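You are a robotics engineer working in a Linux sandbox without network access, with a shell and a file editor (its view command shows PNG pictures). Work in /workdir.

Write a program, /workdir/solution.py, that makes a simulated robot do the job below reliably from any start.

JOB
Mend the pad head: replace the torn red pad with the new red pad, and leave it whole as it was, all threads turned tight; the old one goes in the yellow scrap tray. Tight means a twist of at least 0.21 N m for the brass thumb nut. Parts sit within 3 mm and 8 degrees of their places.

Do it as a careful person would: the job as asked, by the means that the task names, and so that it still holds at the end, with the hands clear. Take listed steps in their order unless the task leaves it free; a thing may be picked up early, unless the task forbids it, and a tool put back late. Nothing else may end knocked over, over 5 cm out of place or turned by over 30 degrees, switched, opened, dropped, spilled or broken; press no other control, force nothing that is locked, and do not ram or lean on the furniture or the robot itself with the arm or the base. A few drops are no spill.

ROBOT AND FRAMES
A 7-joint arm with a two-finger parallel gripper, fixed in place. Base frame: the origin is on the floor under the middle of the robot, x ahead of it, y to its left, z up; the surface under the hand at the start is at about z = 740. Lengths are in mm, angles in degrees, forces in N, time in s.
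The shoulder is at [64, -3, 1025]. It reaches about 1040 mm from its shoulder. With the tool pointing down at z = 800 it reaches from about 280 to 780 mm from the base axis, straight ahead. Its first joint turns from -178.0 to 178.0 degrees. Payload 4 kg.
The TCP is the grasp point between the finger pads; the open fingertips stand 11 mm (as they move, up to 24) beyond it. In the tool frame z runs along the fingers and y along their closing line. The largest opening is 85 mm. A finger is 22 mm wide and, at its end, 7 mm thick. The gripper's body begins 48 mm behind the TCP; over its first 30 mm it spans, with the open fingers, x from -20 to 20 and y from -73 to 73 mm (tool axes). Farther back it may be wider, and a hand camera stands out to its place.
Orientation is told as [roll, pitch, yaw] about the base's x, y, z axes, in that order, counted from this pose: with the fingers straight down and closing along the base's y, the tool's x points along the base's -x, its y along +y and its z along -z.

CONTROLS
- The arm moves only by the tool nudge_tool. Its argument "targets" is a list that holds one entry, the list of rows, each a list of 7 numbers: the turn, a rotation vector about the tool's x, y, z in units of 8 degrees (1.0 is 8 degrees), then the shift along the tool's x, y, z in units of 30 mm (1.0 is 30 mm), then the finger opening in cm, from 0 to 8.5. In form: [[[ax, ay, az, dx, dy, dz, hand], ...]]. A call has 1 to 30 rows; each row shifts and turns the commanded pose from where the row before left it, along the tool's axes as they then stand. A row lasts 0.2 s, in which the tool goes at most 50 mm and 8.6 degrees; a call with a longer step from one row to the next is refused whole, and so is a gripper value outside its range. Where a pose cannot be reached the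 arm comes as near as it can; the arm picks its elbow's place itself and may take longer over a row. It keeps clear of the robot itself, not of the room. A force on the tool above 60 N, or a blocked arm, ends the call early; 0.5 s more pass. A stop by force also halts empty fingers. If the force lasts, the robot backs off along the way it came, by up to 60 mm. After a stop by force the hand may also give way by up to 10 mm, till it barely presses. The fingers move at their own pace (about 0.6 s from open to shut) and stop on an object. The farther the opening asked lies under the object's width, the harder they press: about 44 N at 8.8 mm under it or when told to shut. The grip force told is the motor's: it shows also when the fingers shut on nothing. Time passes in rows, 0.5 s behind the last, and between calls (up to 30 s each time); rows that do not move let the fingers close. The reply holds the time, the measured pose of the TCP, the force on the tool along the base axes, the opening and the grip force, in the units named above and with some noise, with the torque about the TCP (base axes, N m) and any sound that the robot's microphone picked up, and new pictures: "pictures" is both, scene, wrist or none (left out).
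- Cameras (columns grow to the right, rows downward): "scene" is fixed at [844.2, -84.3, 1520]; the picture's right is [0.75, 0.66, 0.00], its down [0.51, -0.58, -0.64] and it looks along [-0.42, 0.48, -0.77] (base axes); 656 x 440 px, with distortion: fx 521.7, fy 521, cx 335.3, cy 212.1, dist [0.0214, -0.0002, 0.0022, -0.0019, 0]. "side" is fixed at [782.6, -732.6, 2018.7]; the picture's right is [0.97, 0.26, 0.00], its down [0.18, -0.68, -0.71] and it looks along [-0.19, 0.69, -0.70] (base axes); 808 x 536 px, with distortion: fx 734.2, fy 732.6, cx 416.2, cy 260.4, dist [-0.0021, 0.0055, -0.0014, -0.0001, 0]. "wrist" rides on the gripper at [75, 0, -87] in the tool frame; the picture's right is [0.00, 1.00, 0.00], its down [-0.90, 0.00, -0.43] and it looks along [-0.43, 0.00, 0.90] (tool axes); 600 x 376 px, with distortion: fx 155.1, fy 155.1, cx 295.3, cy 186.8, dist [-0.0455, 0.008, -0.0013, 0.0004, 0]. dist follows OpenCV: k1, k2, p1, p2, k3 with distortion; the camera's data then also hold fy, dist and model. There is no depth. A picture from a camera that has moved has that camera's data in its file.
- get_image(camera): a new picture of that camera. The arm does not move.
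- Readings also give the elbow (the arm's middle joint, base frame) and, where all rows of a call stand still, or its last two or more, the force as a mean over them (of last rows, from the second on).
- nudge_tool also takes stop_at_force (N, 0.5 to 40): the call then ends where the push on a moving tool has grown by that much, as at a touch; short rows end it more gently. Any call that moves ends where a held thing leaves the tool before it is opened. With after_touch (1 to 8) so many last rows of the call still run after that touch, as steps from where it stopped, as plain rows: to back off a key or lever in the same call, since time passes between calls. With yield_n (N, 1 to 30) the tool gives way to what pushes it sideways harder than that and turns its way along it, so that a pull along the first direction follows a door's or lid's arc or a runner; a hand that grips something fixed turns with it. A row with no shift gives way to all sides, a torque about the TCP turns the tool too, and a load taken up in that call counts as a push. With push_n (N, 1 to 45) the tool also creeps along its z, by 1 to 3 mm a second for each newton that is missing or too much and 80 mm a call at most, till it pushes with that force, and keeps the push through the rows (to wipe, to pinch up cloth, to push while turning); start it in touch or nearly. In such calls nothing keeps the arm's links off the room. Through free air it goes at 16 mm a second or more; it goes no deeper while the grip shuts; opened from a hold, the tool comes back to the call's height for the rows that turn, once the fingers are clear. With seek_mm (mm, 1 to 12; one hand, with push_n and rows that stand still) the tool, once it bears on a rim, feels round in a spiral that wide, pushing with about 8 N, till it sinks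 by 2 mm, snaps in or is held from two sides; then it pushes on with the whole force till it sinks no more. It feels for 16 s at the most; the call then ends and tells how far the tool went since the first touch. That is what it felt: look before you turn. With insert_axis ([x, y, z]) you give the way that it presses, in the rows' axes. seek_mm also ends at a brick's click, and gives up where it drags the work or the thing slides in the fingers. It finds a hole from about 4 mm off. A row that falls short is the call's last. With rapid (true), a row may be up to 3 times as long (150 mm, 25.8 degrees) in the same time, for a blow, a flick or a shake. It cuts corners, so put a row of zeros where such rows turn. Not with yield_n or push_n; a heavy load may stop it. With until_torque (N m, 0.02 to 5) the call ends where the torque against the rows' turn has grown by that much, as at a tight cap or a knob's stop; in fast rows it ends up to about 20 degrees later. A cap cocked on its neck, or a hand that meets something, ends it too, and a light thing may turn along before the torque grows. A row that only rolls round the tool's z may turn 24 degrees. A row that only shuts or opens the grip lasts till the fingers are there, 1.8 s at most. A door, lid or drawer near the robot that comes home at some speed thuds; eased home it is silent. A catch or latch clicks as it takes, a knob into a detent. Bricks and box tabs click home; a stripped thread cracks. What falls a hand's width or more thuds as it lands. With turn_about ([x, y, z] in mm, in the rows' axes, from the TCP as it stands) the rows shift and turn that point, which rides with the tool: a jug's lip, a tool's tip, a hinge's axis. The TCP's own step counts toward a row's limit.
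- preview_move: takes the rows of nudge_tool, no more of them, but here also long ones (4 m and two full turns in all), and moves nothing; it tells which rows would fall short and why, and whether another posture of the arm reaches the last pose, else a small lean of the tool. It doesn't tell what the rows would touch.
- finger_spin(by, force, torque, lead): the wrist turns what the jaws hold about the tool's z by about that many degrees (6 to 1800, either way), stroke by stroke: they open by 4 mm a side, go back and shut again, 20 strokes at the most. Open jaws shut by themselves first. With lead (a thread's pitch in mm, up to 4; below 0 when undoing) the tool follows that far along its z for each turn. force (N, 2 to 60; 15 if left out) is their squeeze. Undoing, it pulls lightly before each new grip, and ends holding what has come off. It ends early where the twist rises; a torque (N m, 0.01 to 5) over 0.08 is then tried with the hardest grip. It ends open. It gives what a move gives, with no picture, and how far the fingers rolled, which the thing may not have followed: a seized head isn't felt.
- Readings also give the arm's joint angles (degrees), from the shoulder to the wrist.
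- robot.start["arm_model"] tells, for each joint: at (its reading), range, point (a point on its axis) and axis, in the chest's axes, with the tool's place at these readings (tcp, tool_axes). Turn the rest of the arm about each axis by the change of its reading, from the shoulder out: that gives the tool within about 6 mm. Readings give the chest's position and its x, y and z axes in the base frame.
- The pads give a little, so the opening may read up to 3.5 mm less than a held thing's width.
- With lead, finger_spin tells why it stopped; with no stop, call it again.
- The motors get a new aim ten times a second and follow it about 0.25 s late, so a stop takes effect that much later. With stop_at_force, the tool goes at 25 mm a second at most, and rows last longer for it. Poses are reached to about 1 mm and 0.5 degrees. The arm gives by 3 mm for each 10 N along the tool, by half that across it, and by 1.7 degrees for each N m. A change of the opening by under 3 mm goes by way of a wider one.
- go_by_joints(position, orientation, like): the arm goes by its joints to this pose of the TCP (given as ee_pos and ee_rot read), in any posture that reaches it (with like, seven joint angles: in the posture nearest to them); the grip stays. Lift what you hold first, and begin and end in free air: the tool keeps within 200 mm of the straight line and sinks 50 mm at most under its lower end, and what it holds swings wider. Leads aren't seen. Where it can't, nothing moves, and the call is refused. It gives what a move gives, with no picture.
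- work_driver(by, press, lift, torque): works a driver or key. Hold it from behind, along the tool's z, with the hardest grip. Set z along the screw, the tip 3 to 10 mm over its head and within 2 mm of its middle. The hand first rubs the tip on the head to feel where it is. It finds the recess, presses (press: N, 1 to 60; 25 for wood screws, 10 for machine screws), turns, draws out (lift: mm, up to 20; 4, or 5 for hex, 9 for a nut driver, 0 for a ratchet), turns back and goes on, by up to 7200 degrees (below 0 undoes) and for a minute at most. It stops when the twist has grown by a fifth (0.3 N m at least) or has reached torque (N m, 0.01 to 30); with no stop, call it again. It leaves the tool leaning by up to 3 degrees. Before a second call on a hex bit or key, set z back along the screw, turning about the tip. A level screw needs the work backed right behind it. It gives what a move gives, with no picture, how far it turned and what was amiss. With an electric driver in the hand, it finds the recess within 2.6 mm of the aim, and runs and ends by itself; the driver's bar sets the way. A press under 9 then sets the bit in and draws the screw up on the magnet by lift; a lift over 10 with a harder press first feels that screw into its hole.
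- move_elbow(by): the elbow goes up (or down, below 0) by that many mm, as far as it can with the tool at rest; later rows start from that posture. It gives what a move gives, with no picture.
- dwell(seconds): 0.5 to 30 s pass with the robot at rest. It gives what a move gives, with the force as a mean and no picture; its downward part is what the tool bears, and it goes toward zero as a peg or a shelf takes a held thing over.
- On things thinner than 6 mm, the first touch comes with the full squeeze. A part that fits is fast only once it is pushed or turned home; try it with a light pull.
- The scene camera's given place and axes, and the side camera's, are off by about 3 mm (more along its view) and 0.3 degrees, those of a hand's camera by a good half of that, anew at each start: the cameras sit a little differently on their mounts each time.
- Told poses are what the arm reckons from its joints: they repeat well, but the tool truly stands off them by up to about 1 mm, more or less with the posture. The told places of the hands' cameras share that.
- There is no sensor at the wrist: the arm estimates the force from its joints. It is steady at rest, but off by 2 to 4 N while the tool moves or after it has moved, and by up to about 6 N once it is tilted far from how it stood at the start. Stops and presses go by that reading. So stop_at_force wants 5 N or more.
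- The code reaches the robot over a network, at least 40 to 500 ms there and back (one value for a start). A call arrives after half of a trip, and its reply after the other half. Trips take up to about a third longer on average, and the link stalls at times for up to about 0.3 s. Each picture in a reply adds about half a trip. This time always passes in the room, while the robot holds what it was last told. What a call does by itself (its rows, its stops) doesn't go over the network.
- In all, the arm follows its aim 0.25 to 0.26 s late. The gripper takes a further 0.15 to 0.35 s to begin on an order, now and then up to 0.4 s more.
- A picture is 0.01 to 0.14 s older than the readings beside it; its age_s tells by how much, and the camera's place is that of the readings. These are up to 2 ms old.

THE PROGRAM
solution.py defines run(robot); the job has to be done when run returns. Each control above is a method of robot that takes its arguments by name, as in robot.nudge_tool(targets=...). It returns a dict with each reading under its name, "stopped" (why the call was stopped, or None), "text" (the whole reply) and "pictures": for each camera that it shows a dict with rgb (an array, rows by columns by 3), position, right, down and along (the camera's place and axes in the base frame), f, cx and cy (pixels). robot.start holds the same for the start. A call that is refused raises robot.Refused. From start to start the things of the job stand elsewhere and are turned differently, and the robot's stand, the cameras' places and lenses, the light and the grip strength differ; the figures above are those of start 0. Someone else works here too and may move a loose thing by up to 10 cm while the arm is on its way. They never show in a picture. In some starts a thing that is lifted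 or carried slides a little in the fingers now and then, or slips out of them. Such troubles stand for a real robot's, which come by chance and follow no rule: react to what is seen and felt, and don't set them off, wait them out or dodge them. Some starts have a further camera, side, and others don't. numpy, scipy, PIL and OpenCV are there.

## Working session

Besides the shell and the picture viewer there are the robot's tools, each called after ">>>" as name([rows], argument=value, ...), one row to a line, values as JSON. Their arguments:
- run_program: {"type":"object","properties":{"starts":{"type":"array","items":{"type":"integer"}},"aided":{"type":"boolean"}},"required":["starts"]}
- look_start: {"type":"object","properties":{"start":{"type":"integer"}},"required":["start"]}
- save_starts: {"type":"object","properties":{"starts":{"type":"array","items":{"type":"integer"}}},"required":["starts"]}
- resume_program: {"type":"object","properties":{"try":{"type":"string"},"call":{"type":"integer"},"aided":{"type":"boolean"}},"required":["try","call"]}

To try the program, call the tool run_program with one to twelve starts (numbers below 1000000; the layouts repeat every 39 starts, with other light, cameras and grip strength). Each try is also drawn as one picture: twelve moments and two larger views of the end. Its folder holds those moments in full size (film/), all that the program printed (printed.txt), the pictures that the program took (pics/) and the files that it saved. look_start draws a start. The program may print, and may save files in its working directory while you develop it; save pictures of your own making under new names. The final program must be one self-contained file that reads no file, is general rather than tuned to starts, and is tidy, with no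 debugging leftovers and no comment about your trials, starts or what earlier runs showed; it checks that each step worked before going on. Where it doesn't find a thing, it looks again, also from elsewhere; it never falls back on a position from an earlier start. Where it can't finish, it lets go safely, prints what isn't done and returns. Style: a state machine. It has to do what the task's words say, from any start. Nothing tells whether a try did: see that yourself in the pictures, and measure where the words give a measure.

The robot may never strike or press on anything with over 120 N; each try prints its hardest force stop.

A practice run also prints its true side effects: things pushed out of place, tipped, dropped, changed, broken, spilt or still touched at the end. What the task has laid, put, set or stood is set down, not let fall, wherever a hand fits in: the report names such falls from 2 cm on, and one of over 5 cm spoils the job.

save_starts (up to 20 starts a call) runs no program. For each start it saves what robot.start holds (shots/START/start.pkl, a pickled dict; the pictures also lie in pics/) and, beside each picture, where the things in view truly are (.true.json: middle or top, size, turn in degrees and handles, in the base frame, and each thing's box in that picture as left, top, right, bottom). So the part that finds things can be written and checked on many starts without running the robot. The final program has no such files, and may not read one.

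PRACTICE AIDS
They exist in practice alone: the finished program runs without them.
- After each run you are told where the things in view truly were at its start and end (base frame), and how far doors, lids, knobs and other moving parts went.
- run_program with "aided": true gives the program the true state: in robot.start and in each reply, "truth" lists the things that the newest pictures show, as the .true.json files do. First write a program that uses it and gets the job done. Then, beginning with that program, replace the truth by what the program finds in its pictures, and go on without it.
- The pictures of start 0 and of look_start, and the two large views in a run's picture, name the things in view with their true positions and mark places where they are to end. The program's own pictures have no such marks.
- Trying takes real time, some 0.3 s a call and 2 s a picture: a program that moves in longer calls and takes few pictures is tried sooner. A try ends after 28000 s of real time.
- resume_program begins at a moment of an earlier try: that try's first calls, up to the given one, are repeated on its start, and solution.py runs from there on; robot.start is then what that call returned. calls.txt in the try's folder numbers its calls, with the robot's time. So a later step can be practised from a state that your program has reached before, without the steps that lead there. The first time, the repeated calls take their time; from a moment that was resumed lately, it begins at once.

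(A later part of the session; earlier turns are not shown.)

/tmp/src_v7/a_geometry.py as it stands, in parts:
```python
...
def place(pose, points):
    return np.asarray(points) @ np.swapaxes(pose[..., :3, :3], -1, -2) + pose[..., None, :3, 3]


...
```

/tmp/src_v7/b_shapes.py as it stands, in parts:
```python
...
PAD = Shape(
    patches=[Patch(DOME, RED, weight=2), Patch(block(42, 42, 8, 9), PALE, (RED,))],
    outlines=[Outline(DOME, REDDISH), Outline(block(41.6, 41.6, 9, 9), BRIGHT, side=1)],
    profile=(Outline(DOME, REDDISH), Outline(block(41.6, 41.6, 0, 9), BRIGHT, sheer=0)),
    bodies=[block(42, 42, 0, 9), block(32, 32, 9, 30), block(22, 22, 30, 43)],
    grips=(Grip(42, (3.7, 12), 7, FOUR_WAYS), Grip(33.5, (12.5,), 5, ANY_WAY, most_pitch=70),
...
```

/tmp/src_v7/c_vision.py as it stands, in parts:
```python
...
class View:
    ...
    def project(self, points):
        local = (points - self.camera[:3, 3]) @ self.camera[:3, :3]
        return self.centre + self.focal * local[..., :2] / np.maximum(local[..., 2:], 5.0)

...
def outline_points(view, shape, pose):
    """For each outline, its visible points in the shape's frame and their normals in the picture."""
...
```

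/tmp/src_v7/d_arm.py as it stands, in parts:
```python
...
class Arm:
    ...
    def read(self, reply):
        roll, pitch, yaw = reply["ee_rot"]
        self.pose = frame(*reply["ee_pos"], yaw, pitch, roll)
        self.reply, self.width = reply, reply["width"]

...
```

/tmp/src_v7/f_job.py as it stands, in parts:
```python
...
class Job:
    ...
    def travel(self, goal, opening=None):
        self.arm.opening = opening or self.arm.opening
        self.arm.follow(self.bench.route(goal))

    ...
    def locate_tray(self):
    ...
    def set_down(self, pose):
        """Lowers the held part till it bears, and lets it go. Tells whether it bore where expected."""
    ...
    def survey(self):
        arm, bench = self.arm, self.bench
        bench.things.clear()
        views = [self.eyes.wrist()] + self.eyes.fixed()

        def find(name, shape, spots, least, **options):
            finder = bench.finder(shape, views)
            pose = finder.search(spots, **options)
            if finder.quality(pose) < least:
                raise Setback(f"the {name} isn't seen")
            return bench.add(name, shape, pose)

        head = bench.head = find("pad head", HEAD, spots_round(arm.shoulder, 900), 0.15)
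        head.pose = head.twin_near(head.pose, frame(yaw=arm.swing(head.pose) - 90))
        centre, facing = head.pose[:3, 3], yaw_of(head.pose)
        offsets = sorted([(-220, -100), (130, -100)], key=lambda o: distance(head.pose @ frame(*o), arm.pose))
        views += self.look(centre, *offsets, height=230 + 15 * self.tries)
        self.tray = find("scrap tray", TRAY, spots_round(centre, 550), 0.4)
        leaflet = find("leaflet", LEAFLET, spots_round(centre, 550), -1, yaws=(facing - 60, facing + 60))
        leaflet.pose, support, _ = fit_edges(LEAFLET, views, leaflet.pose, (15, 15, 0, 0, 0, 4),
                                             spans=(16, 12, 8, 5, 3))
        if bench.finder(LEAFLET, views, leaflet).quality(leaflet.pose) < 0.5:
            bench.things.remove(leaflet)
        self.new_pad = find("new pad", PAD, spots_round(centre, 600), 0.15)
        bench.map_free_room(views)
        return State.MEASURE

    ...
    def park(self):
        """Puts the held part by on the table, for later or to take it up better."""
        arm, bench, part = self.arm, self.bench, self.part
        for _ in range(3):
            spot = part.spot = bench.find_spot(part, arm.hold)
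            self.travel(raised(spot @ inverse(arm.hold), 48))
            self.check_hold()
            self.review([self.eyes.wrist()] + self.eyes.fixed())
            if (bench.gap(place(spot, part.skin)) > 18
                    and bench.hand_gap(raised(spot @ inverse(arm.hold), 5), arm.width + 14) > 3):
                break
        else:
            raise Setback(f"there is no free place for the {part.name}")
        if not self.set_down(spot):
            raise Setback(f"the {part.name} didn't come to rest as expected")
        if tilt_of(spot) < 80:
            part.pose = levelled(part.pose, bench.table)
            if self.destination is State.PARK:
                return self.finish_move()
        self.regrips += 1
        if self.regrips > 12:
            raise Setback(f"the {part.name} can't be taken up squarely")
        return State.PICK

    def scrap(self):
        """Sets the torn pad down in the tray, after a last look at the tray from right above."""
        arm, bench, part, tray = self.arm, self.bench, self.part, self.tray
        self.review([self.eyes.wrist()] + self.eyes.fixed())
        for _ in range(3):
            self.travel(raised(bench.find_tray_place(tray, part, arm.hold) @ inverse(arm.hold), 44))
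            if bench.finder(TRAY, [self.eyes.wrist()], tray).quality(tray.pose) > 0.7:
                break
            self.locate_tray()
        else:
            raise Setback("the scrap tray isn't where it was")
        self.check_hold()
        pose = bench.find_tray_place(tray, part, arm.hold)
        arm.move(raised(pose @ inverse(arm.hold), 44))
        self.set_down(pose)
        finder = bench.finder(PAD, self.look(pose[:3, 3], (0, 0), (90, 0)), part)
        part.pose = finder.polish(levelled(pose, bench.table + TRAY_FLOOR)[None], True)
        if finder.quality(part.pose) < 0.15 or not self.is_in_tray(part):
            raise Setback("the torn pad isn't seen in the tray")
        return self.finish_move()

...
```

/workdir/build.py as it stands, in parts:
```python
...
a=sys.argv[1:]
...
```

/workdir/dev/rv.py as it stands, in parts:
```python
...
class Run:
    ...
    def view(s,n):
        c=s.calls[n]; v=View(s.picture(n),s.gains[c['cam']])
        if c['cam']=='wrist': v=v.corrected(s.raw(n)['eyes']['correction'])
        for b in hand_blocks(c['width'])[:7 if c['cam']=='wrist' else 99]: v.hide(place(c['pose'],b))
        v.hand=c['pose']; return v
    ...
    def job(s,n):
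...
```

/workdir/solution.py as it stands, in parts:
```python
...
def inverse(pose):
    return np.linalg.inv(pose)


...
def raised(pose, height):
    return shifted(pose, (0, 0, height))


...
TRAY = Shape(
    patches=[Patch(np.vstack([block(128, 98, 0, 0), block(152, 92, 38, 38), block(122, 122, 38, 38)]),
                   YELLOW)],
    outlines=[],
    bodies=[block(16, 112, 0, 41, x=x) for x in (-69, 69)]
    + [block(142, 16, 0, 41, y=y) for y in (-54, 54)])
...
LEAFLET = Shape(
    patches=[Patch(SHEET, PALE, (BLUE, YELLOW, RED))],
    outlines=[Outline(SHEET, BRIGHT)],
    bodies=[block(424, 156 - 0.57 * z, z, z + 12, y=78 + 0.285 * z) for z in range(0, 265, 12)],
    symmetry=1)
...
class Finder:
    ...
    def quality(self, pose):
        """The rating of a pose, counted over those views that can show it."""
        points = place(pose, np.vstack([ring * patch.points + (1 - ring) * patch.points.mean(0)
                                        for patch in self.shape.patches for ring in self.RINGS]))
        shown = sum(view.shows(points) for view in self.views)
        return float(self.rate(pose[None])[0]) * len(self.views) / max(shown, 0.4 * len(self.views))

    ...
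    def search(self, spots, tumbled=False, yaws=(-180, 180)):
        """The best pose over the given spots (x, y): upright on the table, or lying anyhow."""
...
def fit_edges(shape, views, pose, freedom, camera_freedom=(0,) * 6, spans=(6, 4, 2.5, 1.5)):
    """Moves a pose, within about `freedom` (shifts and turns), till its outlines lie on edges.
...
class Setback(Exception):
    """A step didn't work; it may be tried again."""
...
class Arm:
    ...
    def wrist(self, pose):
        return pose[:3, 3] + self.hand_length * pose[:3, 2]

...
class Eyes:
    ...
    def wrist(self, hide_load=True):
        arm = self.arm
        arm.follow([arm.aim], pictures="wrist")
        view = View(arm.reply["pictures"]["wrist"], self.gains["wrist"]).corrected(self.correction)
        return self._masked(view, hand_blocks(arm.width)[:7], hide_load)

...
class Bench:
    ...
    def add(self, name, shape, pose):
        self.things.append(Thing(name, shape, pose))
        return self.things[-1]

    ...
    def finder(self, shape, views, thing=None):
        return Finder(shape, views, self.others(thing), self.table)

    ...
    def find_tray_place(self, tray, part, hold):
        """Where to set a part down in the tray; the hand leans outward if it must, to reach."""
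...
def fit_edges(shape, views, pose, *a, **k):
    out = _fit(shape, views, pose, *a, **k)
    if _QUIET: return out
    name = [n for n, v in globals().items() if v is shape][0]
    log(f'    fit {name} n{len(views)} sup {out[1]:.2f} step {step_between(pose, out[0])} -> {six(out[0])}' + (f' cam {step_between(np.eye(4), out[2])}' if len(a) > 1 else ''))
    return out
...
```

```bash
cd /workdir && for s in 131 134; do echo "--- $s"; awk '/== PICK new pad/{c++} c>=1{print} /== CHECK new pad/{exit}' runs/024_start$s/log.txt | grep -E "^== (PICK|FIT|PARK|LIFT)|^!!|SLID|fit PAD|stop_at_force': 6" | cut -c1-150; done; cat dev/rv.py | head -60
```

```text
--- 131
== PICK new pad call 207 t 488.7 cpu 41
    fit PAD n1 sup 1.00 step [0.26 0.5  0.   0.   0.   0.76] -> [353.64 669.27 739.8   89.47   0.     0.  ]
    fit PAD n1 sup 1.00 step [ 0.39  0.44  0.    0.    0.   -1.1 ] -> [353.2  669.67 739.8   88.37   0.     0.  ]
== LIFT new pad call 215 t 511.6 cpu 41
    fit PAD n1 sup 1.00 step [ 0.23  0.19 -0.93  0.7  -0.63  0.57] -> [353.54 669.55 756.37  -1.07  -0.64   0.7 ]
    SLID new pad [ 0.23  0.19 -0.93  0.7  -0.63  0.57]
== PARK new pad call 217 t 514.4 cpu 41
    fit PAD n1 sup 1.00 step [ 0.68 -0.11  0.26  0.66 -1.51  1.24] -> [544.27 472.33 787.09 -44.55  -1.46   0.64]
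  #225 nudge14 {'stop_at_force': 6} t528.2 p[541.5, 475.1, 768.0] r[-0.3, -9.2, -45.1] F[-0.9, -0.5, 0.6] Tz0.04 w42.0 g35.6 j3 -33.7 j7 70.0 e1167 st
== PICK new pad call 227 t 531.2 cpu 43
    fit PAD n1 sup 1.00 step [ 0.38 -0.38  0.    0.    0.    0.25] -> [543.3  472.92 739.8  -45.53   0.     0.  ]
    fit PAD n1 sup 1.00 step [-0.65  0.26  0.    0.    0.   -0.5 ] -> [543.04 473.57 739.8  -46.02   0.     0.  ]
== LIFT new pad call 235 t 543.0 cpu 44
    fit PAD n1 sup 1.00 step [-0.17 -0.19  0.14  0.47 -0.22  0.32] -> [542.48 472.96 756.04 -45.71  -0.22   0.46]
== FIT new pad call 237 t 545.8 cpu 44
    fit PAD n1 sup 0.93 step [-0.13  0.06 -4.68  0.22  3.42  1.15] -> [359.19 500.83 775.82 -43.57   3.32   0.15]
    SLID new pad [-0.13  0.06 -4.68  0.22  3.42  1.15]
== PARK new pad call 239 t 551.0 cpu 44
    fit PAD n1 sup 1.00 step [-0.46  0.21 -0.75  0.2   2.04  0.1 ] -> [543.51 474.27 786.51 -44.08   1.77   0.12]
  #247 nudge14 {'stop_at_force': 6} t564.2 p[542.4, 474.9, 769.5] r[-0.3, -3.9, -44.6] F[-1.6, 0.6, 0.5] Tz0.13 w42.0 g33.4 j3 -35.5 j7 73.6 e1168 sto
== PICK new pad call 249 t 567.5 cpu 46
    fit PAD n1 sup 1.00 step [-0.49 -0.45  0.    0.    0.    0.53] -> [543.03 473.72 739.8  -43.66   0.     0.  ]
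    fit PAD n1 sup 1.00 step [-0.3  -0.49  0.    0.    0.   -0.22] -> [542.47 473.56 739.8  -43.87   0.     0.  ]
== LIFT new pad call 257 t 578.7 cpu 46
    fit PAD n1 sup 1.00 step [ 0.18  0.07 -0.23  0.28 -0.01  0.09] -> [543.02 474.16 756.37 -43.79  -0.01   0.18]
== FIT new pad call 259 t 581.5 cpu 46
    fit PAD n1 sup 0.94 step [-1.4  -0.06 -3.76  0.12  4.85  1.34] -> [359.58 503.41 777.53 -43.53   4.65   0.08]
    SLID new pad [-1.4  -0.06 -3.76  0.12  4.85  1.34]
== PARK new pad call 261 t 586.7 cpu 46
    fit PAD n1 sup 1.00 step [ 0.69  0.34 -0.22  0.32  0.21  0.  ] -> [544.39 473.71 787.38 -43.93   0.06   0.3 ]
  #269 nudge14 {'stop_at_force': 6} t599.6 p[543.4, 474.8, 769.5] r[-0.2, -5.3, -45.1] F[-1.9, 1.2, -0.4] Tz0.21 w42.0 g32.8 j3 -33.8 j7 72.9 e1169 st
== PICK new pad call 271 t 602.9 cpu 48
    fit PAD n1 sup 1.00 step [ 0.94 -0.04  0.    0.    0.   -0.41] -> [544.44 473.23 739.8  -44.35   0.     0.  ]
    fit PAD n1 sup 0.98 step [-0.15  0.28  0.    0.    0.   -0.15] -> [544.53 473.53 739.8  -44.5    0.     0.  ]
== LIFT new pad call 279 t 614.2 cpu 49
    fit PAD n1 sup 1.00 step [-0.36 -0.28  0.42 -0.05 -0.52  0.08] -> [544.28 473.68 756.82 -44.42  -0.52  -0.05]
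== FIT new pad call 281 t 617.0 cpu 49
    fit PAD n1 sup 0.89 step [ 0.21  0.01 -1.27 -0.06  0.59 -1.78] -> [360.29 500.88 781.33 -46.79   0.87  -0.38]
    SLID new pad [ 0.21  0.01 -1.27 -0.06  0.59 -1.78]
== PARK new pad call 283 t 622.0 cpu 49
    fit PAD n1 sup 1.00 step [ 0.05 -0.27  0.6  -0.35 -0.7   1.45] -> [544.36 473.33 787.94 -45.73  -0.81  -0.4 ]
  #291 nudge14 {'stop_at_force': 6} t634.9 p[544.5, 473.1, 765.9] r[-0.5, -0.1, -45.0] F[-0.3, -2.1, 1.8] Tz0.18 w42.3 g34.9 j3 -36.2 j7 76.3 e1164 st
== PICK new pad call 293 t 638.2 cpu 51
    fit PAD n1 sup 1.00 step [ 0.45 -0.2   0.    0.    0.    2.24] -> [544.59 472.76 739.8  -45.05   0.     0.  ]
    fit PAD n1 sup 1.00 step [-0.34  0.2   0.    0.    0.   -0.08] -> [544.49 473.14 739.8  -45.12   0.     0.  ]
== LIFT new pad call 301 t 649.7 cpu 51
    fit PAD n1 sup 1.00 step [-0.55 -0.13  1.34  0.34 -1.62  0.44] -> [543.78 473.21 756.94 -44.69  -1.62   0.24]
== FIT new pad call 303 t 652.6 cpu 51
    fit PAD n1 sup 0.95 step [-0.53  0.24 -0.12  0.24  0.04  1.4 ] -> [360.05 501.55 781.58 -43.73   0.03   0.14]
  #312 nudge3 {'stop_at_force': 6} t666.7 p[360.1, 501.2, 788.3] r[0.5, -0.1, -45.1] F[-0.5, -0.6, 0.3] Tz0.13 w42.0 g34.8 j3 -35.5 j7 52.4 e1255 stop
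--- 134
== PICK new pad call 184 t 488.9 cpu 29
    fit PAD n1 sup 1.00 step [0.47 0.24 0.   0.   0.   0.02] -> [355.39 572.02 740.4  159.42   0.     0.  ]
    fit PAD n1 sup 0.97 step [ 0.5  -0.61  0.    0.    0.   -0.48] -> [355.14 572.77 740.4  158.94   0.     0.  ]
== LIFT new pad call 192 t 512.7 cpu 29
    fit PAD n1 sup 0.95 step [ 0.47  0.28 -0.59  0.19  0.21  0.47] -> [355.38 572.46 756.41 -20.59   0.21   0.19]
== FIT new pad call 194 t 516.0 cpu 29
    fit PAD n1 sup 0.95 step [ 0.37 -0.48 -1.    0.01  0.91  1.66] -> [502.07 430.78 781.99 -43.51   0.72  -0.28]
    SLID new pad [ 0.37 -0.48 -1.    0.01  0.91  1.66]
== PARK new pad call 196 t 522.0 cpu 29
    fit PAD n1 sup 0.67 step [ 0.2  -0.04 -1.64  0.2   3.61 -1.27] -> [593.52 169.97 789.15  45.11   4.12  -0.03]
  #205 nudge14 {'stop_at_force': 6} t543.4 p[593.2, 169.5, 767.1] r[-0.4, -0.5, 44.9] F[-1.6, 0.2, 1.5] Tz0.08 w41.9 g31.6 j3 15.6 j7 -140.5 e1287 sto
== PICK new pad call 207 t 547.1 cpu 31
    fit PAD n1 sup 1.00 step [ 1.39 -0.22  0.    0.    0.   -0.95] -> [594.24 170.36 740.4   45.45   0.     0.  ]
    fit PAD n1 sup 0.95 step [ 0.21 -0.01  0.    0.    0.   -0.39] -> [594.39 170.51 740.4   45.05   0.     0.  ]
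== LIFT new pad call 216 t 566.2 cpu 31
    fit PAD n1 sup 0.98 step [ 0.08 -0.   -1.17 -0.09  1.36  0.04] -> [ 594.23  170.85  755.93 -134.8     1.37   -0.09]
== FIT new pad call 218 t 569.5 cpu 31
    fit PAD n1 sup 0.95 step [ 0.1   0.54 -0.53 -0.16  0.1   1.64] -> [504.05 432.11 780.97 -43.91   0.11  -0.46]
    SLID new pad [ 0.1   0.54 -0.53 -0.16  0.1   1.64]
== PARK new pad call 220 t 576.0 cpu 31
    fit PAD n1 sup 0.98 step [-0.18  0.3  -0.01 -0.02  0.97 -0.75] -> [579.72 155.08 788.45 -44.17   0.97  -0.29]
  #228 nudge14 {'stop_at_force': 6} t591.0 p[580.1, 153.2, 766.5] r[0.3, -0.3, -45.1] F[-2.0, -0.6, 0.6] Tz-0.04 w41.9 g32.8 j3 -46.1 j7 83.6 e1244 st
== PICK new pad call 230 t 594.6 cpu 32
    fit PAD n1 sup 0.97 step [-0.    0.06  0.    0.    0.   -1.8 ] -> [580.19 153.99 740.4  -45.21   0.     0.  ]
    fit PAD n1 sup 1.00 step [-0.12  0.36  0.    0.    0.    0.06] -> [580.35 154.33 740.4  -45.15   0.     0.  ]
== LIFT new pad call 238 t 607.4 cpu 32
    fit PAD n1 sup 1.00 step [ 0.26  0.2  -1.46 -0.46  3.13 -0.24] -> [580.98 154.59 755.94 -45.41   3.13  -0.47]
== FIT new pad call 240 t 610.7 cpu 32
    fit PAD n1 sup 0.98 step [ 0.47 -0.3  -2.42  0.26  3.67 -0.11] -> [503.97 431.88 778.48 -45.26   3.67   0.26]
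  #249 nudge3 {'stop_at_force': 6} t628.1 p[502.1, 431.4, 788.2] r[-0.4, -0.2, -45.6] F[-0.6, -0.1, 0.6] Tz0.01 w41.9 g32.0 j3 -44.3 j7 65.8 e1213 sto
# views of a run by call number: R=Run('011_start60'); R.view(332); R.state(330)
exec(open('/workdir/dev/pins.py').read())
import re,ast
class Run:
    def __init__(s,name):
        s.dir=f'/workdir/runs/{name}'; s.calls={}; k=0; last=None
        names=sorted((f.split('/')[-1][:-4] for f in glob.glob(s.dir+'/pics/*.png') if '/000_' not in f),key=lambda x:int(x.split('_')[0]))
        for l in open(s.dir+'/log.txt'):
            m=re.match(r'  #(\d+) ',l)
            if not m or 'REFUSED' in l: continue
            p=re.search(r' p(\[.*?\]) r(\[.*?\]).* w([-\d.]+) g',l)
            if p:
                r=ast.literal_eval(p[2]); last=dict(pose=frame(*ast.literal_eval(p[1]),r[2],r[1],r[0]),width=float(p[3]))
            c=dict(last or {}); cam=re.search(r"'(?:pictures|camera)': '(\w+)'",l)
            if cam: c['pic']=names[k]; k+=1; c['cam']=cam[1]; assert c['pic'].endswith(cam[1])
            s.calls[int(m[1])]=c
        s.gains={f.split('_')[-1][:-4]:white_balance(cv2.imread(f)[...,::-1]) for f in glob.glob(s.dir+'/pics/000_*.png')}
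        s.states=[]; f=open(s.dir+'/states.pkl','rb')
        try:
            while True: s.states.append(pickle.loads(zlib.decompress(pickle.load(f))))
        except EOFError: pass
        s.start=int(name.split('start')[1])
    def picture(s,n):
        c=s.calls[n]; p=json.load(open(f"{s.dir}/pics/{c['pic']}.json")); p['rgb']=cv2.imread(f"{s.dir}/pics/{c['pic']}.png")[...,::-1].copy(); return p
    def view(s,n):
        c=s.calls[n]; v=View(s.picture(n),s.gains[c['cam']])
        if c['cam']=='wrist': v=v.corrected(s.raw(n)['eyes']['correction'])
        for b in hand_blocks(c['width'])[:7 if c['cam']=='wrist' else 99]: v.hide(place(c['pose'],b))
        v.hand=c['pose']; return v
    def raw(s,n): return [x for x in s.states if x['n']<=n][-1]
    def job(s,n):
        st=s.raw(n); r=R(); r.start=load(s.start%39)[0]; r.Refused=KeyError; j=Job(r); b=j.bench
        j.arm.reply=dict(j.arm.reply); j.arm.reply['joint angles']=[0]*6+[90]
        for t in st['things']:
            th=b.add(t['name'],SH[t['shape'][1]],t['pose']); th.seat,th.spot=t['seat'],t['spot']
        b.table,b.room,b.head=st['bench']['table'],st['bench']['room'],b.things[0]; j.tray=b.things[1]; b.head.shape=FIXTURE
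        if st['job']['moves']: j.moves=[(b.things[m[1][0][1]],State[m[1][1][1]]) for m in st['job']['moves'][1]]
        j.arm.hold=st['arm']['hold']; j.arm.pose=st['arm']['pose']; j.arm.aim=st['arm']['aim']; j.arm.opening=st['arm']['opening']; j.arm.width=st['arm']['width']
        j.arm.load=b.things[st['arm']['load'][1]] if st['arm']['load'] else None
        return j
```

```bash
cd /workdir && export OMP_NUM_THREADS=1 && cat > /tmp/t.py <<'E'
exec(open('/workdir/dev/rv.py').read())
tiles=[]
for name,n in (('024_start138',170),('024_start133',166),('024_start151',167)):
    r=Run(name)
    while 'pic' not in r.calls[n]: n+=1
    j=r.job(n); v=r.view(n); pose=v.hand@j.arm.hold
    for start in (None,):
        img=np.clip(v.rgb,0,255).astype(np.uint8)[...,::-1].copy()
        big=cv2.resize(img,None,fx=4,fy=4,interpolation=cv2.INTER_CUBIC)
        for o,p,_ in outline_points(v,PAD,pose):
            for q in v.project(place(pose,p)): cv2.circle(big,tuple(np.int32(q*4+1.5)),1,(255,0,0),-1)
        c=np.int32(v.project(place(pose,[(0,0,20)]))[0]*4)
        tiles.append(big[c[1]-200:c[1]+200,c[0]-200:c[0]+200])
cv2.imwrite('/tmp/tray_hold.png',np.hstack(tiles))
E
python3 /tmp/t.py
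```

```text
(no output)
```

View /tmp/tray_hold.png

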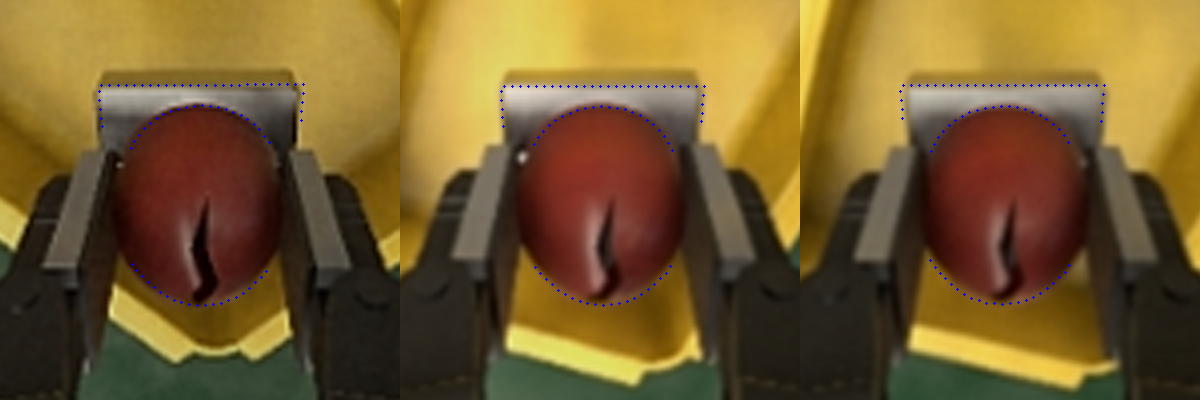

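```bash
cd /workdir && python3 - <<'E'
f='src/f_job.py'; s=open(f).read()
old=s[s.index("        for _ in range(3):\n            self.travel(raised(bench.find_tray_place"):s.index("        self.set_down(pose)\n        finder = bench.finder(PAD")]
new='''        for _ in range(3):
            pose = bench.find_tray_place(tray, part, arm.hold)
            self.travel(raised(pose @ inverse(arm.hold), 44))
            if bench.finder(TRAY, [self.eyes.wrist()], tray).quality(tray.pose) > 0.7:
                break
            self.locate_tray()
        else:
            raise Setback("the scrap tray isn't where it was")
'''
open(f,'w').write(s.replace(old,new))
E
python3 build.py final && python3 - <<'E'
import ast,re,collections
s=open('/workdir/solution.py').read(); t=ast.parse(s)
names=collections.Counter(re.findall(r'[A-Za-z_]\w*',s))
defs=set()
for n in ast.walk(t):
    if isinstance(n,(ast.FunctionDef,ast.ClassDef)): defs.add(n.name)
    if isinstance(n,ast.Name) and isinstance(n.ctx,ast.Store): defs.add(n.id)
    if isinstance(n,ast.Attribute) and isinstance(n.ctx,ast.Store): defs.add(n.attr)
    if isinstance(n,ast.alias): defs.add((n.asname or n.name).split('.')[-1])
print('once:',[d for d in defs if names[d]<2])
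# unused locals / args
for fn in ast.walk(t):
    if isinstance(fn,ast.FunctionDef):
        st={n.id for n in ast.walk(fn) if isinstance(n,ast.Name) and isinstance(n.ctx,ast.Store)}|{a.arg for a in fn.args.args}
        ld={n.id for n in ast.walk(fn) if isinstance(n,ast.Name) and isinstance(n.ctx,ast.Load)}
        u=st-ld-{'_','self'}
        if u: print(fn.name,u)
print([l for l in s.split('\n') if re.search(r'truth|open\(|pickle|trial|start \d|debug|TODO',l)])
E
grep -n "#" solution.py | cut -c1-150; sed -n '/def scrap/,/def fit/p' solution.py
```

```text
1589 lines
once: ['survey', 'find_torn', 'recover', 'park', 'retreat', 'screw', 'plan', 'pick', 'check', 'lift', 'measure', 'tighten', 'locate', 'unscrew', 'give_up']
survey {'support'}
[]
21:# ---------------------------------------------------------------- geometry
115:# ---------------------------------------------------------------- the things of the job
333:# ---------------------------------------------------------------- seeing
611:# ---------------------------------------------------------------- the robot
779:# ---------------------------------------------------------------- planning on the bench
1002:# ---------------------------------------------------------------- the job
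1004:# How far an edge fit may shift and turn a pose.
1060:    # ------------------------------------------------------------ shared steps
1239:    # ------------------------------------------------------------ getting to know the bench
1355:    # ------------------------------------------------------------ taking a part up
1362:            part.pose = part.stood_up()  # It leans on something; the closing fingers will stand it up.
1418:    # ------------------------------------------------------------ putting a part down
1551:    # ------------------------------------------------------------ trouble, and the end
    def scrap(self):
        """Sets the torn pad down in the tray, after a last look at the tray from right above."""
        arm, bench, part, tray = self.arm, self.bench, self.part, self.tray
        self.review([self.eyes.wrist()] + self.eyes.fixed())
        for _ in range(3):
            pose = bench.find_tray_place(tray, part, arm.hold)
            self.travel(raised(pose @ inverse(arm.hold), 44))
            if bench.finder(TRAY, [self.eyes.wrist()], tray).quality(tray.pose) > 0.7:
                break
            self.locate_tray()
        else:
            raise Setback("the scrap tray isn't where it was")
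        self.set_down(pose)
        finder = bench.finder(PAD, self.look(pose[:3, 3], (0, 0), (90, 0)), part)
        part.pose = finder.polish(levelled(pose, bench.table + TRAY_FLOOR)[None], True)
        if finder.quality(part.pose) < 0.15 or not self.is_in_tray(part):
            raise Setback("the torn pad isn't seen in the tray")
        return self.finish_move()

    def fit(self):
```

```bash
cd /workdir && python3 - <<'E'
f='src/f_job.py'; s=open(f).read()
old='''        leaflet.pose, support, _ = fit_edges(LEAFLET, views, leaflet.pose, (15, 15, 0, 0, 0, 4),
                                             spans=(16, 12, 8, 5, 3))
'''
new='''        leaflet.pose = fit_edges(LEAFLET, views, leaflet.pose, (15, 15, 0, 0, 0, 4), spans=(16, 12, 8, 5, 3))[0]
'''
assert old in s
open(f,'w').write(s.replace(old,new))
E
python3 build.py final && awk 'length>120{print FNR": "length}' solution.py; cp -r src /tmp/src_v8; md5sum solution.py; sed -n '201,205p' runs/024_start133/calls.txt | cut -c1-250
```

```text
1588 lines
bbb1607ab855f822881bbf1de543c316  solution.py
201 514.2 s get_image
202 515.8 s nudge_tool
203 517.9 s nudge_tool
204 519.7 s nudge_tool
205 521.9 s nudge_tool
```

>>> run_program(starts=[153,154,155,139,140,141,142,143,144,145,146,147])

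```text
start 153: the program ran to its end; ended at 932 s after 402 calls; force stops 0; side effects: none; picture: runs/025_start153/film.png
truly, at the start (base frame, mm): blue printing pad middle [433.0, 359.0, 783.0], turned -45.0 degrees; new red pad middle [219.0, 339.0, 761.0], turned 111.0 degrees; white printing pad middle [501.0, 292.0, 783.0], turned -45.0 degrees; clamp plate middle [467.0, 325.0, 777.0], turned -45.0 degrees; dust cover middle [467.0, 325.0, 796.0], turned -45.0 degrees; brass thumb nut middle [392.0, 400.0, 788.0], turned -45.0 degrees; brass thumb nut middle [541.0, 251.0, 788.0], turned -45.0 degrees; torn red pad middle [467.0, 325.0, 783.0], turned -45.0 degrees; yellow scrap tray top [652.0, 105.0, 744.0], turned -75.0 degrees; pad head middle [467.0, 325.0, 771.0], turned -45.0 degrees
truly, at the end (base frame, mm): blue printing pad middle [433.0, 360.0, 783.0], turned -45.0 degrees; new red pad middle [467.0, 326.0, 783.0], turned 45.0 degrees; white printing pad middle [501.0, 292.0, 783.0], turned -45.0 degrees; clamp plate middle [467.0, 326.0, 777.0], turned -45.0 degrees; dust cover middle [467.0, 326.0, 796.0], turned -45.0 degrees; brass thumb nut middle [392.0, 400.0, 788.0], turned -7.0 degrees; brass thumb nut middle [541.0, 252.0, 788.0], turned 24.0 degrees; torn red pad middle [654.0, 102.0, 765.0], turned -44.0 degrees; yellow scrap tray top [652.0, 105.0, 744.0], turned -75.0 degrees; pad head middle [467.0, 326.0, 771.0], turned -45.0 degrees; scrap tray middle [652.0, 105.0, 760.0], turned -75.0 degrees; leaflet middle [554.0, 555.0, 873.0], turned -30.0 degrees
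Done: the new pad is in, both nuts are tight, the cover is on, the torn pad is in the tray.

start 154: the program ran to its end; ended at 1061 s after 396 calls; force stops 0; side effects: none; picture: runs/025_start154/film.png
truly, at the start (base frame, mm): blue printing pad middle [362.0, 501.0, 783.0], turned -45.0 degrees; new red pad middle [299.0, 433.0, 761.0], turned -106.0 degrees; white printing pad middle [430.0, 433.0, 783.0], turned -45.0 degrees; clamp plate middle [396.0, 467.0, 777.0], turned -45.0 degrees; dust cover middle [396.0, 467.0, 796.0], turned -45.0 degrees; brass thumb nut middle [322.0, 541.0, 788.0], turned -45.0 degrees; brass thumb nut middle [470.0, 392.0, 788.0], turned -45.0 degrees; torn red pad middle [396.0, 467.0, 783.0], turned -45.0 degrees; yellow scrap tray top [500.0, 194.0, 744.0], turned -66.0 degrees
truly, at the end (base frame, mm): blue printing pad middle [362.0, 500.0, 783.0], turned -45.0 degrees; new red pad middle [396.0, 466.0, 783.0], turned -134.0 degrees; white printing pad middle [430.0, 432.0, 783.0], turned -45.0 degrees; clamp plate middle [396.0, 466.0, 777.0], turned -45.0 degrees; dust cover middle [397.0, 466.0, 796.0], turned -45.0 degrees; brass thumb nut middle [322.0, 541.0, 788.0], turned -40.0 degrees; brass thumb nut middle [470.0, 392.0, 788.0], turned 19.0 degrees; torn red pad middle [502.0, 194.0, 765.0], turned -45.0 degrees; yellow scrap tray top [500.0, 194.0, 744.0], turned -66.0 degrees; pad head middle [396.0, 467.0, 771.0], turned -45.0 degrees; scrap tray middle [500.0, 194.0, 760.0], turned -66.0 degrees
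Done: the new pad is in, both nuts are tight, the cover is on, the torn pad is in the tray.

start 155: the program ran to its end; ended at 986 s after 393 calls; force stops 0; side effects: none; picture: runs/025_start155/film.png
truly, at the start (base frame, mm): blue printing pad middle [362.0, 501.0, 783.0], turned -45.0 degrees; new red pad middle [232.0, 479.0, 761.0], turned 111.0 degrees; white printing pad middle [430.0, 433.0, 783.0], turned -45.0 degrees; clamp plate middle [396.0, 467.0, 777.0], turned -45.0 degrees; dust cover middle [396.0, 467.0, 796.0], turned -45.0 degrees; brass thumb nut middle [322.0, 541.0, 788.0], turned -45.0 degrees; brass thumb nut middle [470.0, 393.0, 788.0], turned -45.0 degrees; torn red pad middle [396.0, 467.0, 783.0], turned -45.0 degrees; yellow scrap tray top [536.0, 249.0, 744.0], turned -57.0 degrees; scrap tray middle [536.0, 249.0, 760.0], turned -57.0 degrees; pad head middle [396.0, 467.0, 771.0], turned -45.0 degrees
truly, at the end (base frame, mm): blue printing pad middle [362.0, 500.0, 783.0], turned -45.0 degrees; new red pad middle [396.0, 467.0, 783.0], turned 135.0 degrees; white printing pad middle [430.0, 432.0, 783.0], turned -45.0 degrees; clamp plate middle [396.0, 467.0, 777.0], turned -45.0 degrees; dust cover middle [396.0, 467.0, 796.0], turned -45.0 degrees; brass thumb nut middle [322.0, 541.0, 788.0], turned -34.0 degrees; brass thumb nut middle [470.0, 392.0, 788.0], turned 24.0 degrees; torn red pad middle [540.0, 249.0, 765.0], turned -45.0 degrees; yellow scrap tray top [536.0, 249.0, 744.0], turned -57.0 degrees; pad head middle [396.0, 466.0, 771.0], turned -45.0 degrees; scrap tray middle [536.0, 249.0, 760.0], turned -57.0 degrees
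Done: the new pad is in, both nuts are tight, the cover is on, the torn pad is in the tray.

start 139: the program ran to its end; ended at 1082 s after 505 calls; force stops 0; side effects: none; picture: runs/025_start139/film.png
truly, at the start (base frame, mm): blue printing pad middle [503.0, 430.0, 783.0], turned -45.0 degrees; new red pad middle [434.0, 656.0, 761.0], turned -159.0 degrees; white printing pad middle [571.0, 362.0, 783.0], turned -45.0 degrees; clamp plate middle [537.0, 396.0, 777.0], turned -45.0 degrees; dust cover middle [537.0, 396.0, 796.0], turned -45.0 degrees; brass thumb nut middle [463.0, 470.0, 788.0], turned -45.0 degrees; brass thumb nut middle [612.0, 322.0, 788.0], turned -45.0 degrees; torn red pad middle [537.0, 396.0, 783.0], turned -45.0 degrees; yellow scrap tray top [789.0, 221.0, 744.0], turned -22.0 degrees; pad head middle [537.0, 396.0, 771.0], turned -45.0 degrees
truly, at the end (base frame, mm): blue printing pad middle [503.0, 430.0, 783.0], turned -45.0 degrees; new red pad middle [537.0, 396.0, 783.0], turned -135.0 degrees; white printing pad middle [571.0, 362.0, 783.0], turned -45.0 degrees; clamp plate middle [538.0, 396.0, 777.0], turned -45.0 degrees; dust cover middle [538.0, 396.0, 796.0], turned -45.0 degrees; brass thumb nut middle [463.0, 470.0, 788.0], turned -21.0 degrees; brass thumb nut middle [611.0, 322.0, 788.0], turned 25.0 degrees; torn red pad middle [774.0, 226.0, 765.0], turned -29.0 degrees; yellow scrap tray top [789.0, 221.0, 744.0], turned -22.0 degrees; pad head middle [537.0, 396.0, 771.0], turned -45.0 degrees; scrap tray middle [789.0, 221.0, 760.0], turned -22.0 degrees
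Done: the new pad is in, both nuts are tight, the cover is on, the torn pad is in the tray.

start 140: the program ran to its end; ended at 974 s after 421 calls; force stops 0; side effects: none; picture: runs/025_start140/film.png
truly, at the start (base frame, mm): blue printing pad middle [433.0, 359.0, 783.0], turned -45.0 degrees; new red pad middle [201.0, 396.0, 761.0], turned -164.0 degrees; white printing pad middle [501.0, 291.0, 783.0], turned -45.0 degrees; clamp plate middle [467.0, 325.0, 777.0], turned -45.0 degrees; dust cover middle [467.0, 325.0, 796.0], turned -45.0 degrees; brass thumb nut middle [392.0, 400.0, 788.0], turned -45.0 degrees; brass thumb nut middle [541.0, 251.0, 788.0], turned -45.0 degrees; torn red pad middle [467.0, 325.0, 783.0], turned -45.0 degrees; yellow scrap tray top [618.0, 93.0, 744.0], turned -16.0 degrees; pad head middle [467.0, 325.0, 771.0], turned -45.0 degrees
truly, at the end (base frame, mm): blue printing pad middle [433.0, 360.0, 783.0], turned -45.0 degrees; new red pad middle [467.0, 325.0, 783.0], turned 135.0 degrees; white printing pad middle [501.0, 292.0, 783.0], turned -45.0 degrees; clamp plate middle [467.0, 326.0, 777.0], turned -45.0 degrees; dust cover middle [467.0, 325.0, 796.0], turned -45.0 degrees; brass thumb nut middle [392.0, 400.0, 788.0], turned -22.0 degrees; brass thumb nut middle [541.0, 251.0, 788.0], turned 39.0 degrees; torn red pad middle [620.0, 89.0, 765.0], turned -45.0 degrees; yellow scrap tray top [618.0, 93.0, 744.0], turned -16.0 degrees; pad head middle [467.0, 326.0, 771.0], turned -45.0 degrees; scrap tray middle [618.0, 93.0, 760.0], turned -16.0 degrees
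Done: the new pad is in, both nuts are tight, the cover is on, the torn pad is in the tray.

start 141: the program ran to its end; ended at 1034 s after 420 calls; force stops 0; side effects: none; picture: runs/025_start141/film.png
truly, at the start (base frame, mm): blue printing pad middle [433.0, 430.0, 783.0], turned -45.0 degrees; new red pad middle [462.0, 206.0, 761.0], turned -34.0 degrees; white printing pad middle [501.0, 362.0, 783.0], turned -45.0 degrees; clamp plate middle [467.0, 396.0, 777.0], turned -45.0 degrees; dust cover middle [467.0, 396.0, 796.0], turned -45.0 degrees; brass thumb nut middle [392.0, 470.0, 788.0], turned -45.0 degrees; brass thumb nut middle [541.0, 322.0, 788.0], turned -45.0 degrees; torn red pad middle [467.0, 396.0, 783.0], turned -45.0 degrees; yellow scrap tray top [658.0, 153.0, 744.0], turned -63.0 degrees; pad head middle [467.0, 396.0, 771.0], turned -45.0 degrees
truly, at the end (base frame, mm): blue printing pad middle [432.0, 430.0, 783.0], turned -45.0 degrees; new red pad middle [466.0, 396.0, 783.0], turned -46.0 degrees; white printing pad middle [500.0, 362.0, 783.0], turned -45.0 degrees; clamp plate middle [466.0, 396.0, 777.0], turned -45.0 degrees; dust cover middle [467.0, 396.0, 796.0], turned -45.0 degrees; brass thumb nut middle [392.0, 470.0, 788.0], turned -6.0 degrees; brass thumb nut middle [541.0, 322.0, 788.0], turned 22.0 degrees; torn red pad middle [658.0, 151.0, 765.0], turned -45.0 degrees; yellow scrap tray top [658.0, 153.0, 744.0], turned -63.0 degrees; pad head middle [467.0, 396.0, 771.0], turned -45.0 degrees; scrap tray middle [658.0, 153.0, 760.0], turned -63.0 degrees; leaflet middle [555.0, 633.0, 873.0], turned -45.0 degrees
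Done: the new pad is in, both nuts are tight, the cover is on, the torn pad is in the tray.

start 142: the program ran to its end; ended at 1274 s after 441 calls; force stops 0; side effects: none; picture: runs/025_start142/film.png
truly, at the start (base frame, mm): blue printing pad middle [503.0, 501.0, 783.0], turned -45.0 degrees; new red pad middle [381.0, 456.0, 761.0], turned -16.0 degrees; white printing pad middle [571.0, 433.0, 783.0], turned -45.0 degrees; clamp plate middle [537.0, 467.0, 777.0], turned -45.0 degrees; dust cover middle [537.0, 467.0, 796.0], turned -45.0 degrees; brass thumb nut middle [463.0, 541.0, 788.0], turned -45.0 degrees; brass thumb nut middle [611.0, 393.0, 788.0], turned -45.0 degrees; torn red pad middle [537.0, 467.0, 783.0], turned -45.0 degrees; yellow scrap tray top [690.0, 253.0, 744.0], turned -65.0 degrees; scrap tray middle [690.0, 253.0, 760.0], turned -65.0 degrees
truly, at the end (base frame, mm): blue printing pad middle [503.0, 501.0, 783.0], turned -45.0 degrees; new red pad middle [537.0, 467.0, 783.0], turned 44.0 degrees; white printing pad middle [571.0, 433.0, 783.0], turned -45.0 degrees; clamp plate middle [538.0, 467.0, 777.0], turned -45.0 degrees; dust cover middle [538.0, 467.0, 796.0], turned -45.0 degrees; brass thumb nut middle [463.0, 541.0, 788.0], turned -35.0 degrees; brass thumb nut middle [611.0, 392.0, 788.0], turned 16.0 degrees; torn red pad middle [694.0, 254.0, 765.0], turned -45.0 degrees; yellow scrap tray top [690.0, 253.0, 744.0], turned -65.0 degrees; pad head middle [537.0, 467.0, 771.0], turned -45.0 degrees; scrap tray middle [690.0, 253.0, 760.0], turned -65.0 degrees; leaflet middle [770.0, 601.0, 873.0], turned -25.0 degrees
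Done: the new pad is in, both nuts are tight, the cover is on, the torn pad is in the tray.

start 143: the program ran to its end; ended at 1233 s after 438 calls; force stops 0; side effects: none; picture: runs/025_start143/film.png
truly, at the start (base frame, mm): blue printing pad middle [433.0, 572.0, 783.0], turned -45.0 degrees; new red pad middle [249.0, 675.0, 761.0], turned -90.0 degrees; white printing pad middle [500.0, 504.0, 783.0], turned -45.0 degrees; clamp plate middle [466.0, 538.0, 777.0], turned -45.0 degrees; dust cover middle [466.0, 538.0, 796.0], turned -45.0 degrees; brass thumb nut middle [392.0, 612.0, 788.0], turned -45.0 degrees; brass thumb nut middle [541.0, 463.0, 788.0], turned -45.0 degrees; torn red pad middle [466.0, 538.0, 783.0], turned -45.0 degrees; yellow scrap tray top [711.0, 447.0, 744.0], turned -36.0 degrees
truly, at the end (base frame, mm): blue printing pad middle [432.0, 571.0, 783.0], turned -45.0 degrees; new red pad middle [466.0, 537.0, 783.0], turned -136.0 degrees; white printing pad middle [500.0, 504.0, 783.0], turned -45.0 degrees; clamp plate middle [466.0, 538.0, 777.0], turned -45.0 degrees; dust cover middle [467.0, 537.0, 796.0], turned -45.0 degrees; brass thumb nut middle [392.0, 612.0, 788.0], turned -25.0 degrees; brass thumb nut middle [541.0, 463.0, 788.0], turned 23.0 degrees; torn red pad middle [698.0, 438.0, 765.0], turned -122.0 degrees; yellow scrap tray top [711.0, 447.0, 744.0], turned -36.0 degrees; pad head middle [466.0, 537.0, 771.0], turned -45.0 degrees; scrap tray middle [711.0, 447.0, 760.0], turned -36.0 degrees; leaflet middle [516.0, 796.0, 873.0], turned -27.0 degrees
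Done: the new pad is in, both nuts are tight, the cover is on, the torn pad is in the tray.

start 144: the program ran to its end; ended at 1120 s after 467 calls; force stops 0; side effects: none; picture: runs/025_start144/film.png
truly, at the start (base frame, mm): blue printing pad middle [433.0, 501.0, 783.0], turned -45.0 degrees; new red pad middle [282.0, 468.0, 761.0], turned -8.0 degrees; white printing pad middle [500.0, 433.0, 783.0], turned -45.0 degrees; clamp plate middle [467.0, 467.0, 777.0], turned -45.0 degrees; dust cover middle [467.0, 467.0, 796.0], turned -45.0 degrees; brass thumb nut middle [392.0, 541.0, 788.0], turned -45.0 degrees; brass thumb nut middle [541.0, 393.0, 788.0], turned -45.0 degrees; torn red pad middle [467.0, 467.0, 783.0], turned -45.0 degrees; yellow scrap tray top [698.0, 348.0, 744.0], turned -9.0 degrees
truly, at the end (base frame, mm): blue printing pad middle [433.0, 501.0, 783.0], turned -45.0 degrees; new red pad middle [467.0, 467.0, 783.0], turned 45.0 degrees; white printing pad middle [501.0, 433.0, 783.0], turned -45.0 degrees; clamp plate middle [467.0, 467.0, 777.0], turned -45.0 degrees; dust cover middle [466.0, 467.0, 796.0], turned -45.0 degrees; brass thumb nut middle [392.0, 541.0, 788.0], turned -36.0 degrees; brass thumb nut middle [541.0, 393.0, 788.0], turned -96.0 degrees; torn red pad middle [696.0, 348.0, 765.0], turned -105.0 degrees; yellow scrap tray top [698.0, 348.0, 744.0], turned -9.0 degrees; pad head middle [467.0, 467.0, 771.0], turned -45.0 degrees; scrap tray middle [698.0, 348.0, 760.0], turned -9.0 degrees
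Done: the new pad is in, both nuts are tight, the cover is on, the torn pad is in the tray.

start 145: the program ran to its end; ended at 1243 s after 480 calls; force stops 0; side effects: none; picture: runs/025_start145/film.png
truly, at the start (base frame, mm): blue printing pad middle [539.0, 465.0, 783.0], turned -45.0 degrees; new red pad middle [395.0, 580.0, 761.0], turned 13.0 degrees; white printing pad middle [607.0, 398.0, 783.0], turned -45.0 degrees; clamp plate middle [573.0, 432.0, 777.0], turned -45.0 degrees; dust cover middle [573.0, 432.0, 796.0], turned -45.0 degrees; brass thumb nut middle [498.0, 506.0, 788.0], turned -45.0 degrees; brass thumb nut middle [647.0, 357.0, 788.0], turned -45.0 degrees; torn red pad middle [573.0, 432.0, 783.0], turned -45.0 degrees; yellow scrap tray top [680.0, 213.0, 744.0], turned -55.0 degrees; pad head middle [573.0, 432.0, 771.0], turned -45.0 degrees; scrap tray middle [680.0, 213.0, 760.0], turned -55.0 degrees; leaflet middle [712.0, 586.0, 873.0], turned -48.0 degrees
truly, at the end (base frame, mm): blue printing pad middle [539.0, 465.0, 783.0], turned -45.0 degrees; new red pad middle [573.0, 431.0, 783.0], turned 45.0 degrees; white printing pad middle [607.0, 398.0, 783.0], turned -45.0 degrees; clamp plate middle [573.0, 432.0, 777.0], turned -45.0 degrees; dust cover middle [573.0, 432.0, 796.0], turned -45.0 degrees; brass thumb nut middle [499.0, 506.0, 788.0], turned -34.0 degrees; brass thumb nut middle [647.0, 357.0, 788.0], turned 47.0 degrees; torn red pad middle [678.0, 215.0, 765.0], turned -45.0 degrees; yellow scrap tray top [680.0, 213.0, 744.0], turned -55.0 degrees; pad head middle [573.0, 431.0, 771.0], turned -45.0 degrees; scrap tray middle [680.0, 213.0, 760.0], turned -55.0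 degrees; leaflet middle [712.0, 586.0, 873.0], turned -48.0 degrees
Done: the new pad is in, both nuts are tight, the cover is on, the torn pad is in the tray.

start 146: the program ran to its end; ended at 358 s after 163 calls; force stops 0; side effects: none; picture: runs/025_start146/film.png
truly, at the start (base frame, mm): blue printing pad middle [433.0, 501.0, 783.0], turned -45.0 degrees; new red pad middle [148.0, 611.0, 761.0], turned 12.0 degrees; white printing pad middle [500.0, 433.0, 783.0], turned -45.0 degrees; clamp plate middle [467.0, 467.0, 777.0], turned -45.0 degrees; dust cover middle [467.0, 467.0, 796.0], turned -45.0 degrees; brass thumb nut middle [392.0, 541.0, 788.0], turned -45.0 degrees; brass thumb nut middle [541.0, 393.0, 788.0], turned -45.0 degrees; torn red pad middle [467.0, 467.0, 783.0], turned -45.0 degrees; yellow scrap tray top [592.0, 213.0, 744.0], turned -37.0 degrees; pad head middle [467.0, 467.0, 771.0], turned -45.0 degrees
truly, at the end (base frame, mm): blue printing pad middle [433.0, 501.0, 783.0], turned -45.0 degrees; new red pad middle [148.0, 611.0, 761.0], turned 12.0 degrees; white printing pad middle [500.0, 433.0, 783.0], turned -45.0 degrees; clamp plate middle [467.0, 467.0, 777.0], turned -45.0 degrees; dust cover middle [632.0, 445.0, 756.0], turned -56.0 degrees; brass thumb nut middle [392.0, 541.0, 788.0], turned -45.0 degrees; brass thumb nut middle [541.0, 393.0, 788.0], turned -45.0 degrees; torn red pad middle [467.0, 467.0, 783.0], turned -45.0 degrees; yellow scrap tray top [592.0, 213.0, 744.0], turned -37.0 degrees; pad head middle [467.0, 467.0, 771.0], turned -45.0 degrees; scrap tray middle [592.0, 213.0, 760.0], turned -37.0 degrees
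Stopped, because the hand finds no room to take the dust cover. Not done: dust cover not taken off; thumb nut not taken off; thumb nut not taken off; clamp plate not taken off; torn pad not put in the tray; new pad not fitted; clamp plate not fitted; thumb nut not fitted; thumb nut not fitted; dust cover not fitted

start 147: the program ran to its end; ended at 954 s after 400 calls; force stops 0; side effects: none; picture: runs/025_start147/film.png
truly, at the start (base frame, mm): blue printing pad middle [397.0, 465.0, 783.0], turned -45.0 degrees; new red pad middle [338.0, 323.0, 761.0], turned -43.0 degrees; white printing pad middle [465.0, 397.0, 783.0], turned -45.0 degrees; clamp plate middle [431.0, 431.0, 777.0], turned -45.0 degrees; dust cover middle [431.0, 431.0, 796.0], turned -45.0 degrees; brass thumb nut middle [357.0, 506.0, 788.0], turned -45.0 degrees; brass thumb nut middle [506.0, 357.0, 788.0], turned -45.0 degrees; torn red pad middle [431.0, 431.0, 783.0], turned -45.0 degrees; yellow scrap tray top [446.0, 253.0, 744.0], turned -41.0 degrees; scrap tray middle [446.0, 253.0, 760.0], turned -41.0 degrees; pad head middle [431.0, 431.0, 771.0], turned -45.0 degrees; leaflet middle [620.0, 567.0, 873.0], turned -26.0 degrees
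truly, at the end (base frame, mm): blue printing pad middle [397.0, 466.0, 783.0], turned -45.0 degrees; new red pad middle [431.0, 431.0, 783.0], turned -45.0 degrees; white printing pad middle [465.0, 398.0, 783.0], turned -45.0 degrees; clamp plate middle [431.0, 432.0, 777.0], turned -45.0 degrees; dust cover middle [431.0, 432.0, 796.0], turned -45.0 degrees; brass thumb nut middle [357.0, 506.0, 788.0], turned -40.0 degrees; brass thumb nut middle [506.0, 357.0, 788.0], turned 36.0 degrees; torn red pad middle [451.0, 250.0, 765.0], turned -45.0 degrees; yellow scrap tray top [446.0, 253.0, 744.0], turned -41.0 degrees; scrap tray middle [446.0, 253.0, 760.0], turned -41.0 degrees; pad head middle [431.0, 432.0, 771.0], turned -45.0 degrees; leaflet middle [620.0, 567.0, 873.0], turned -26.0 degrees
Done: the new pad is in, both nuts are tight, the cover is on, the torn pad is in the tray.
```

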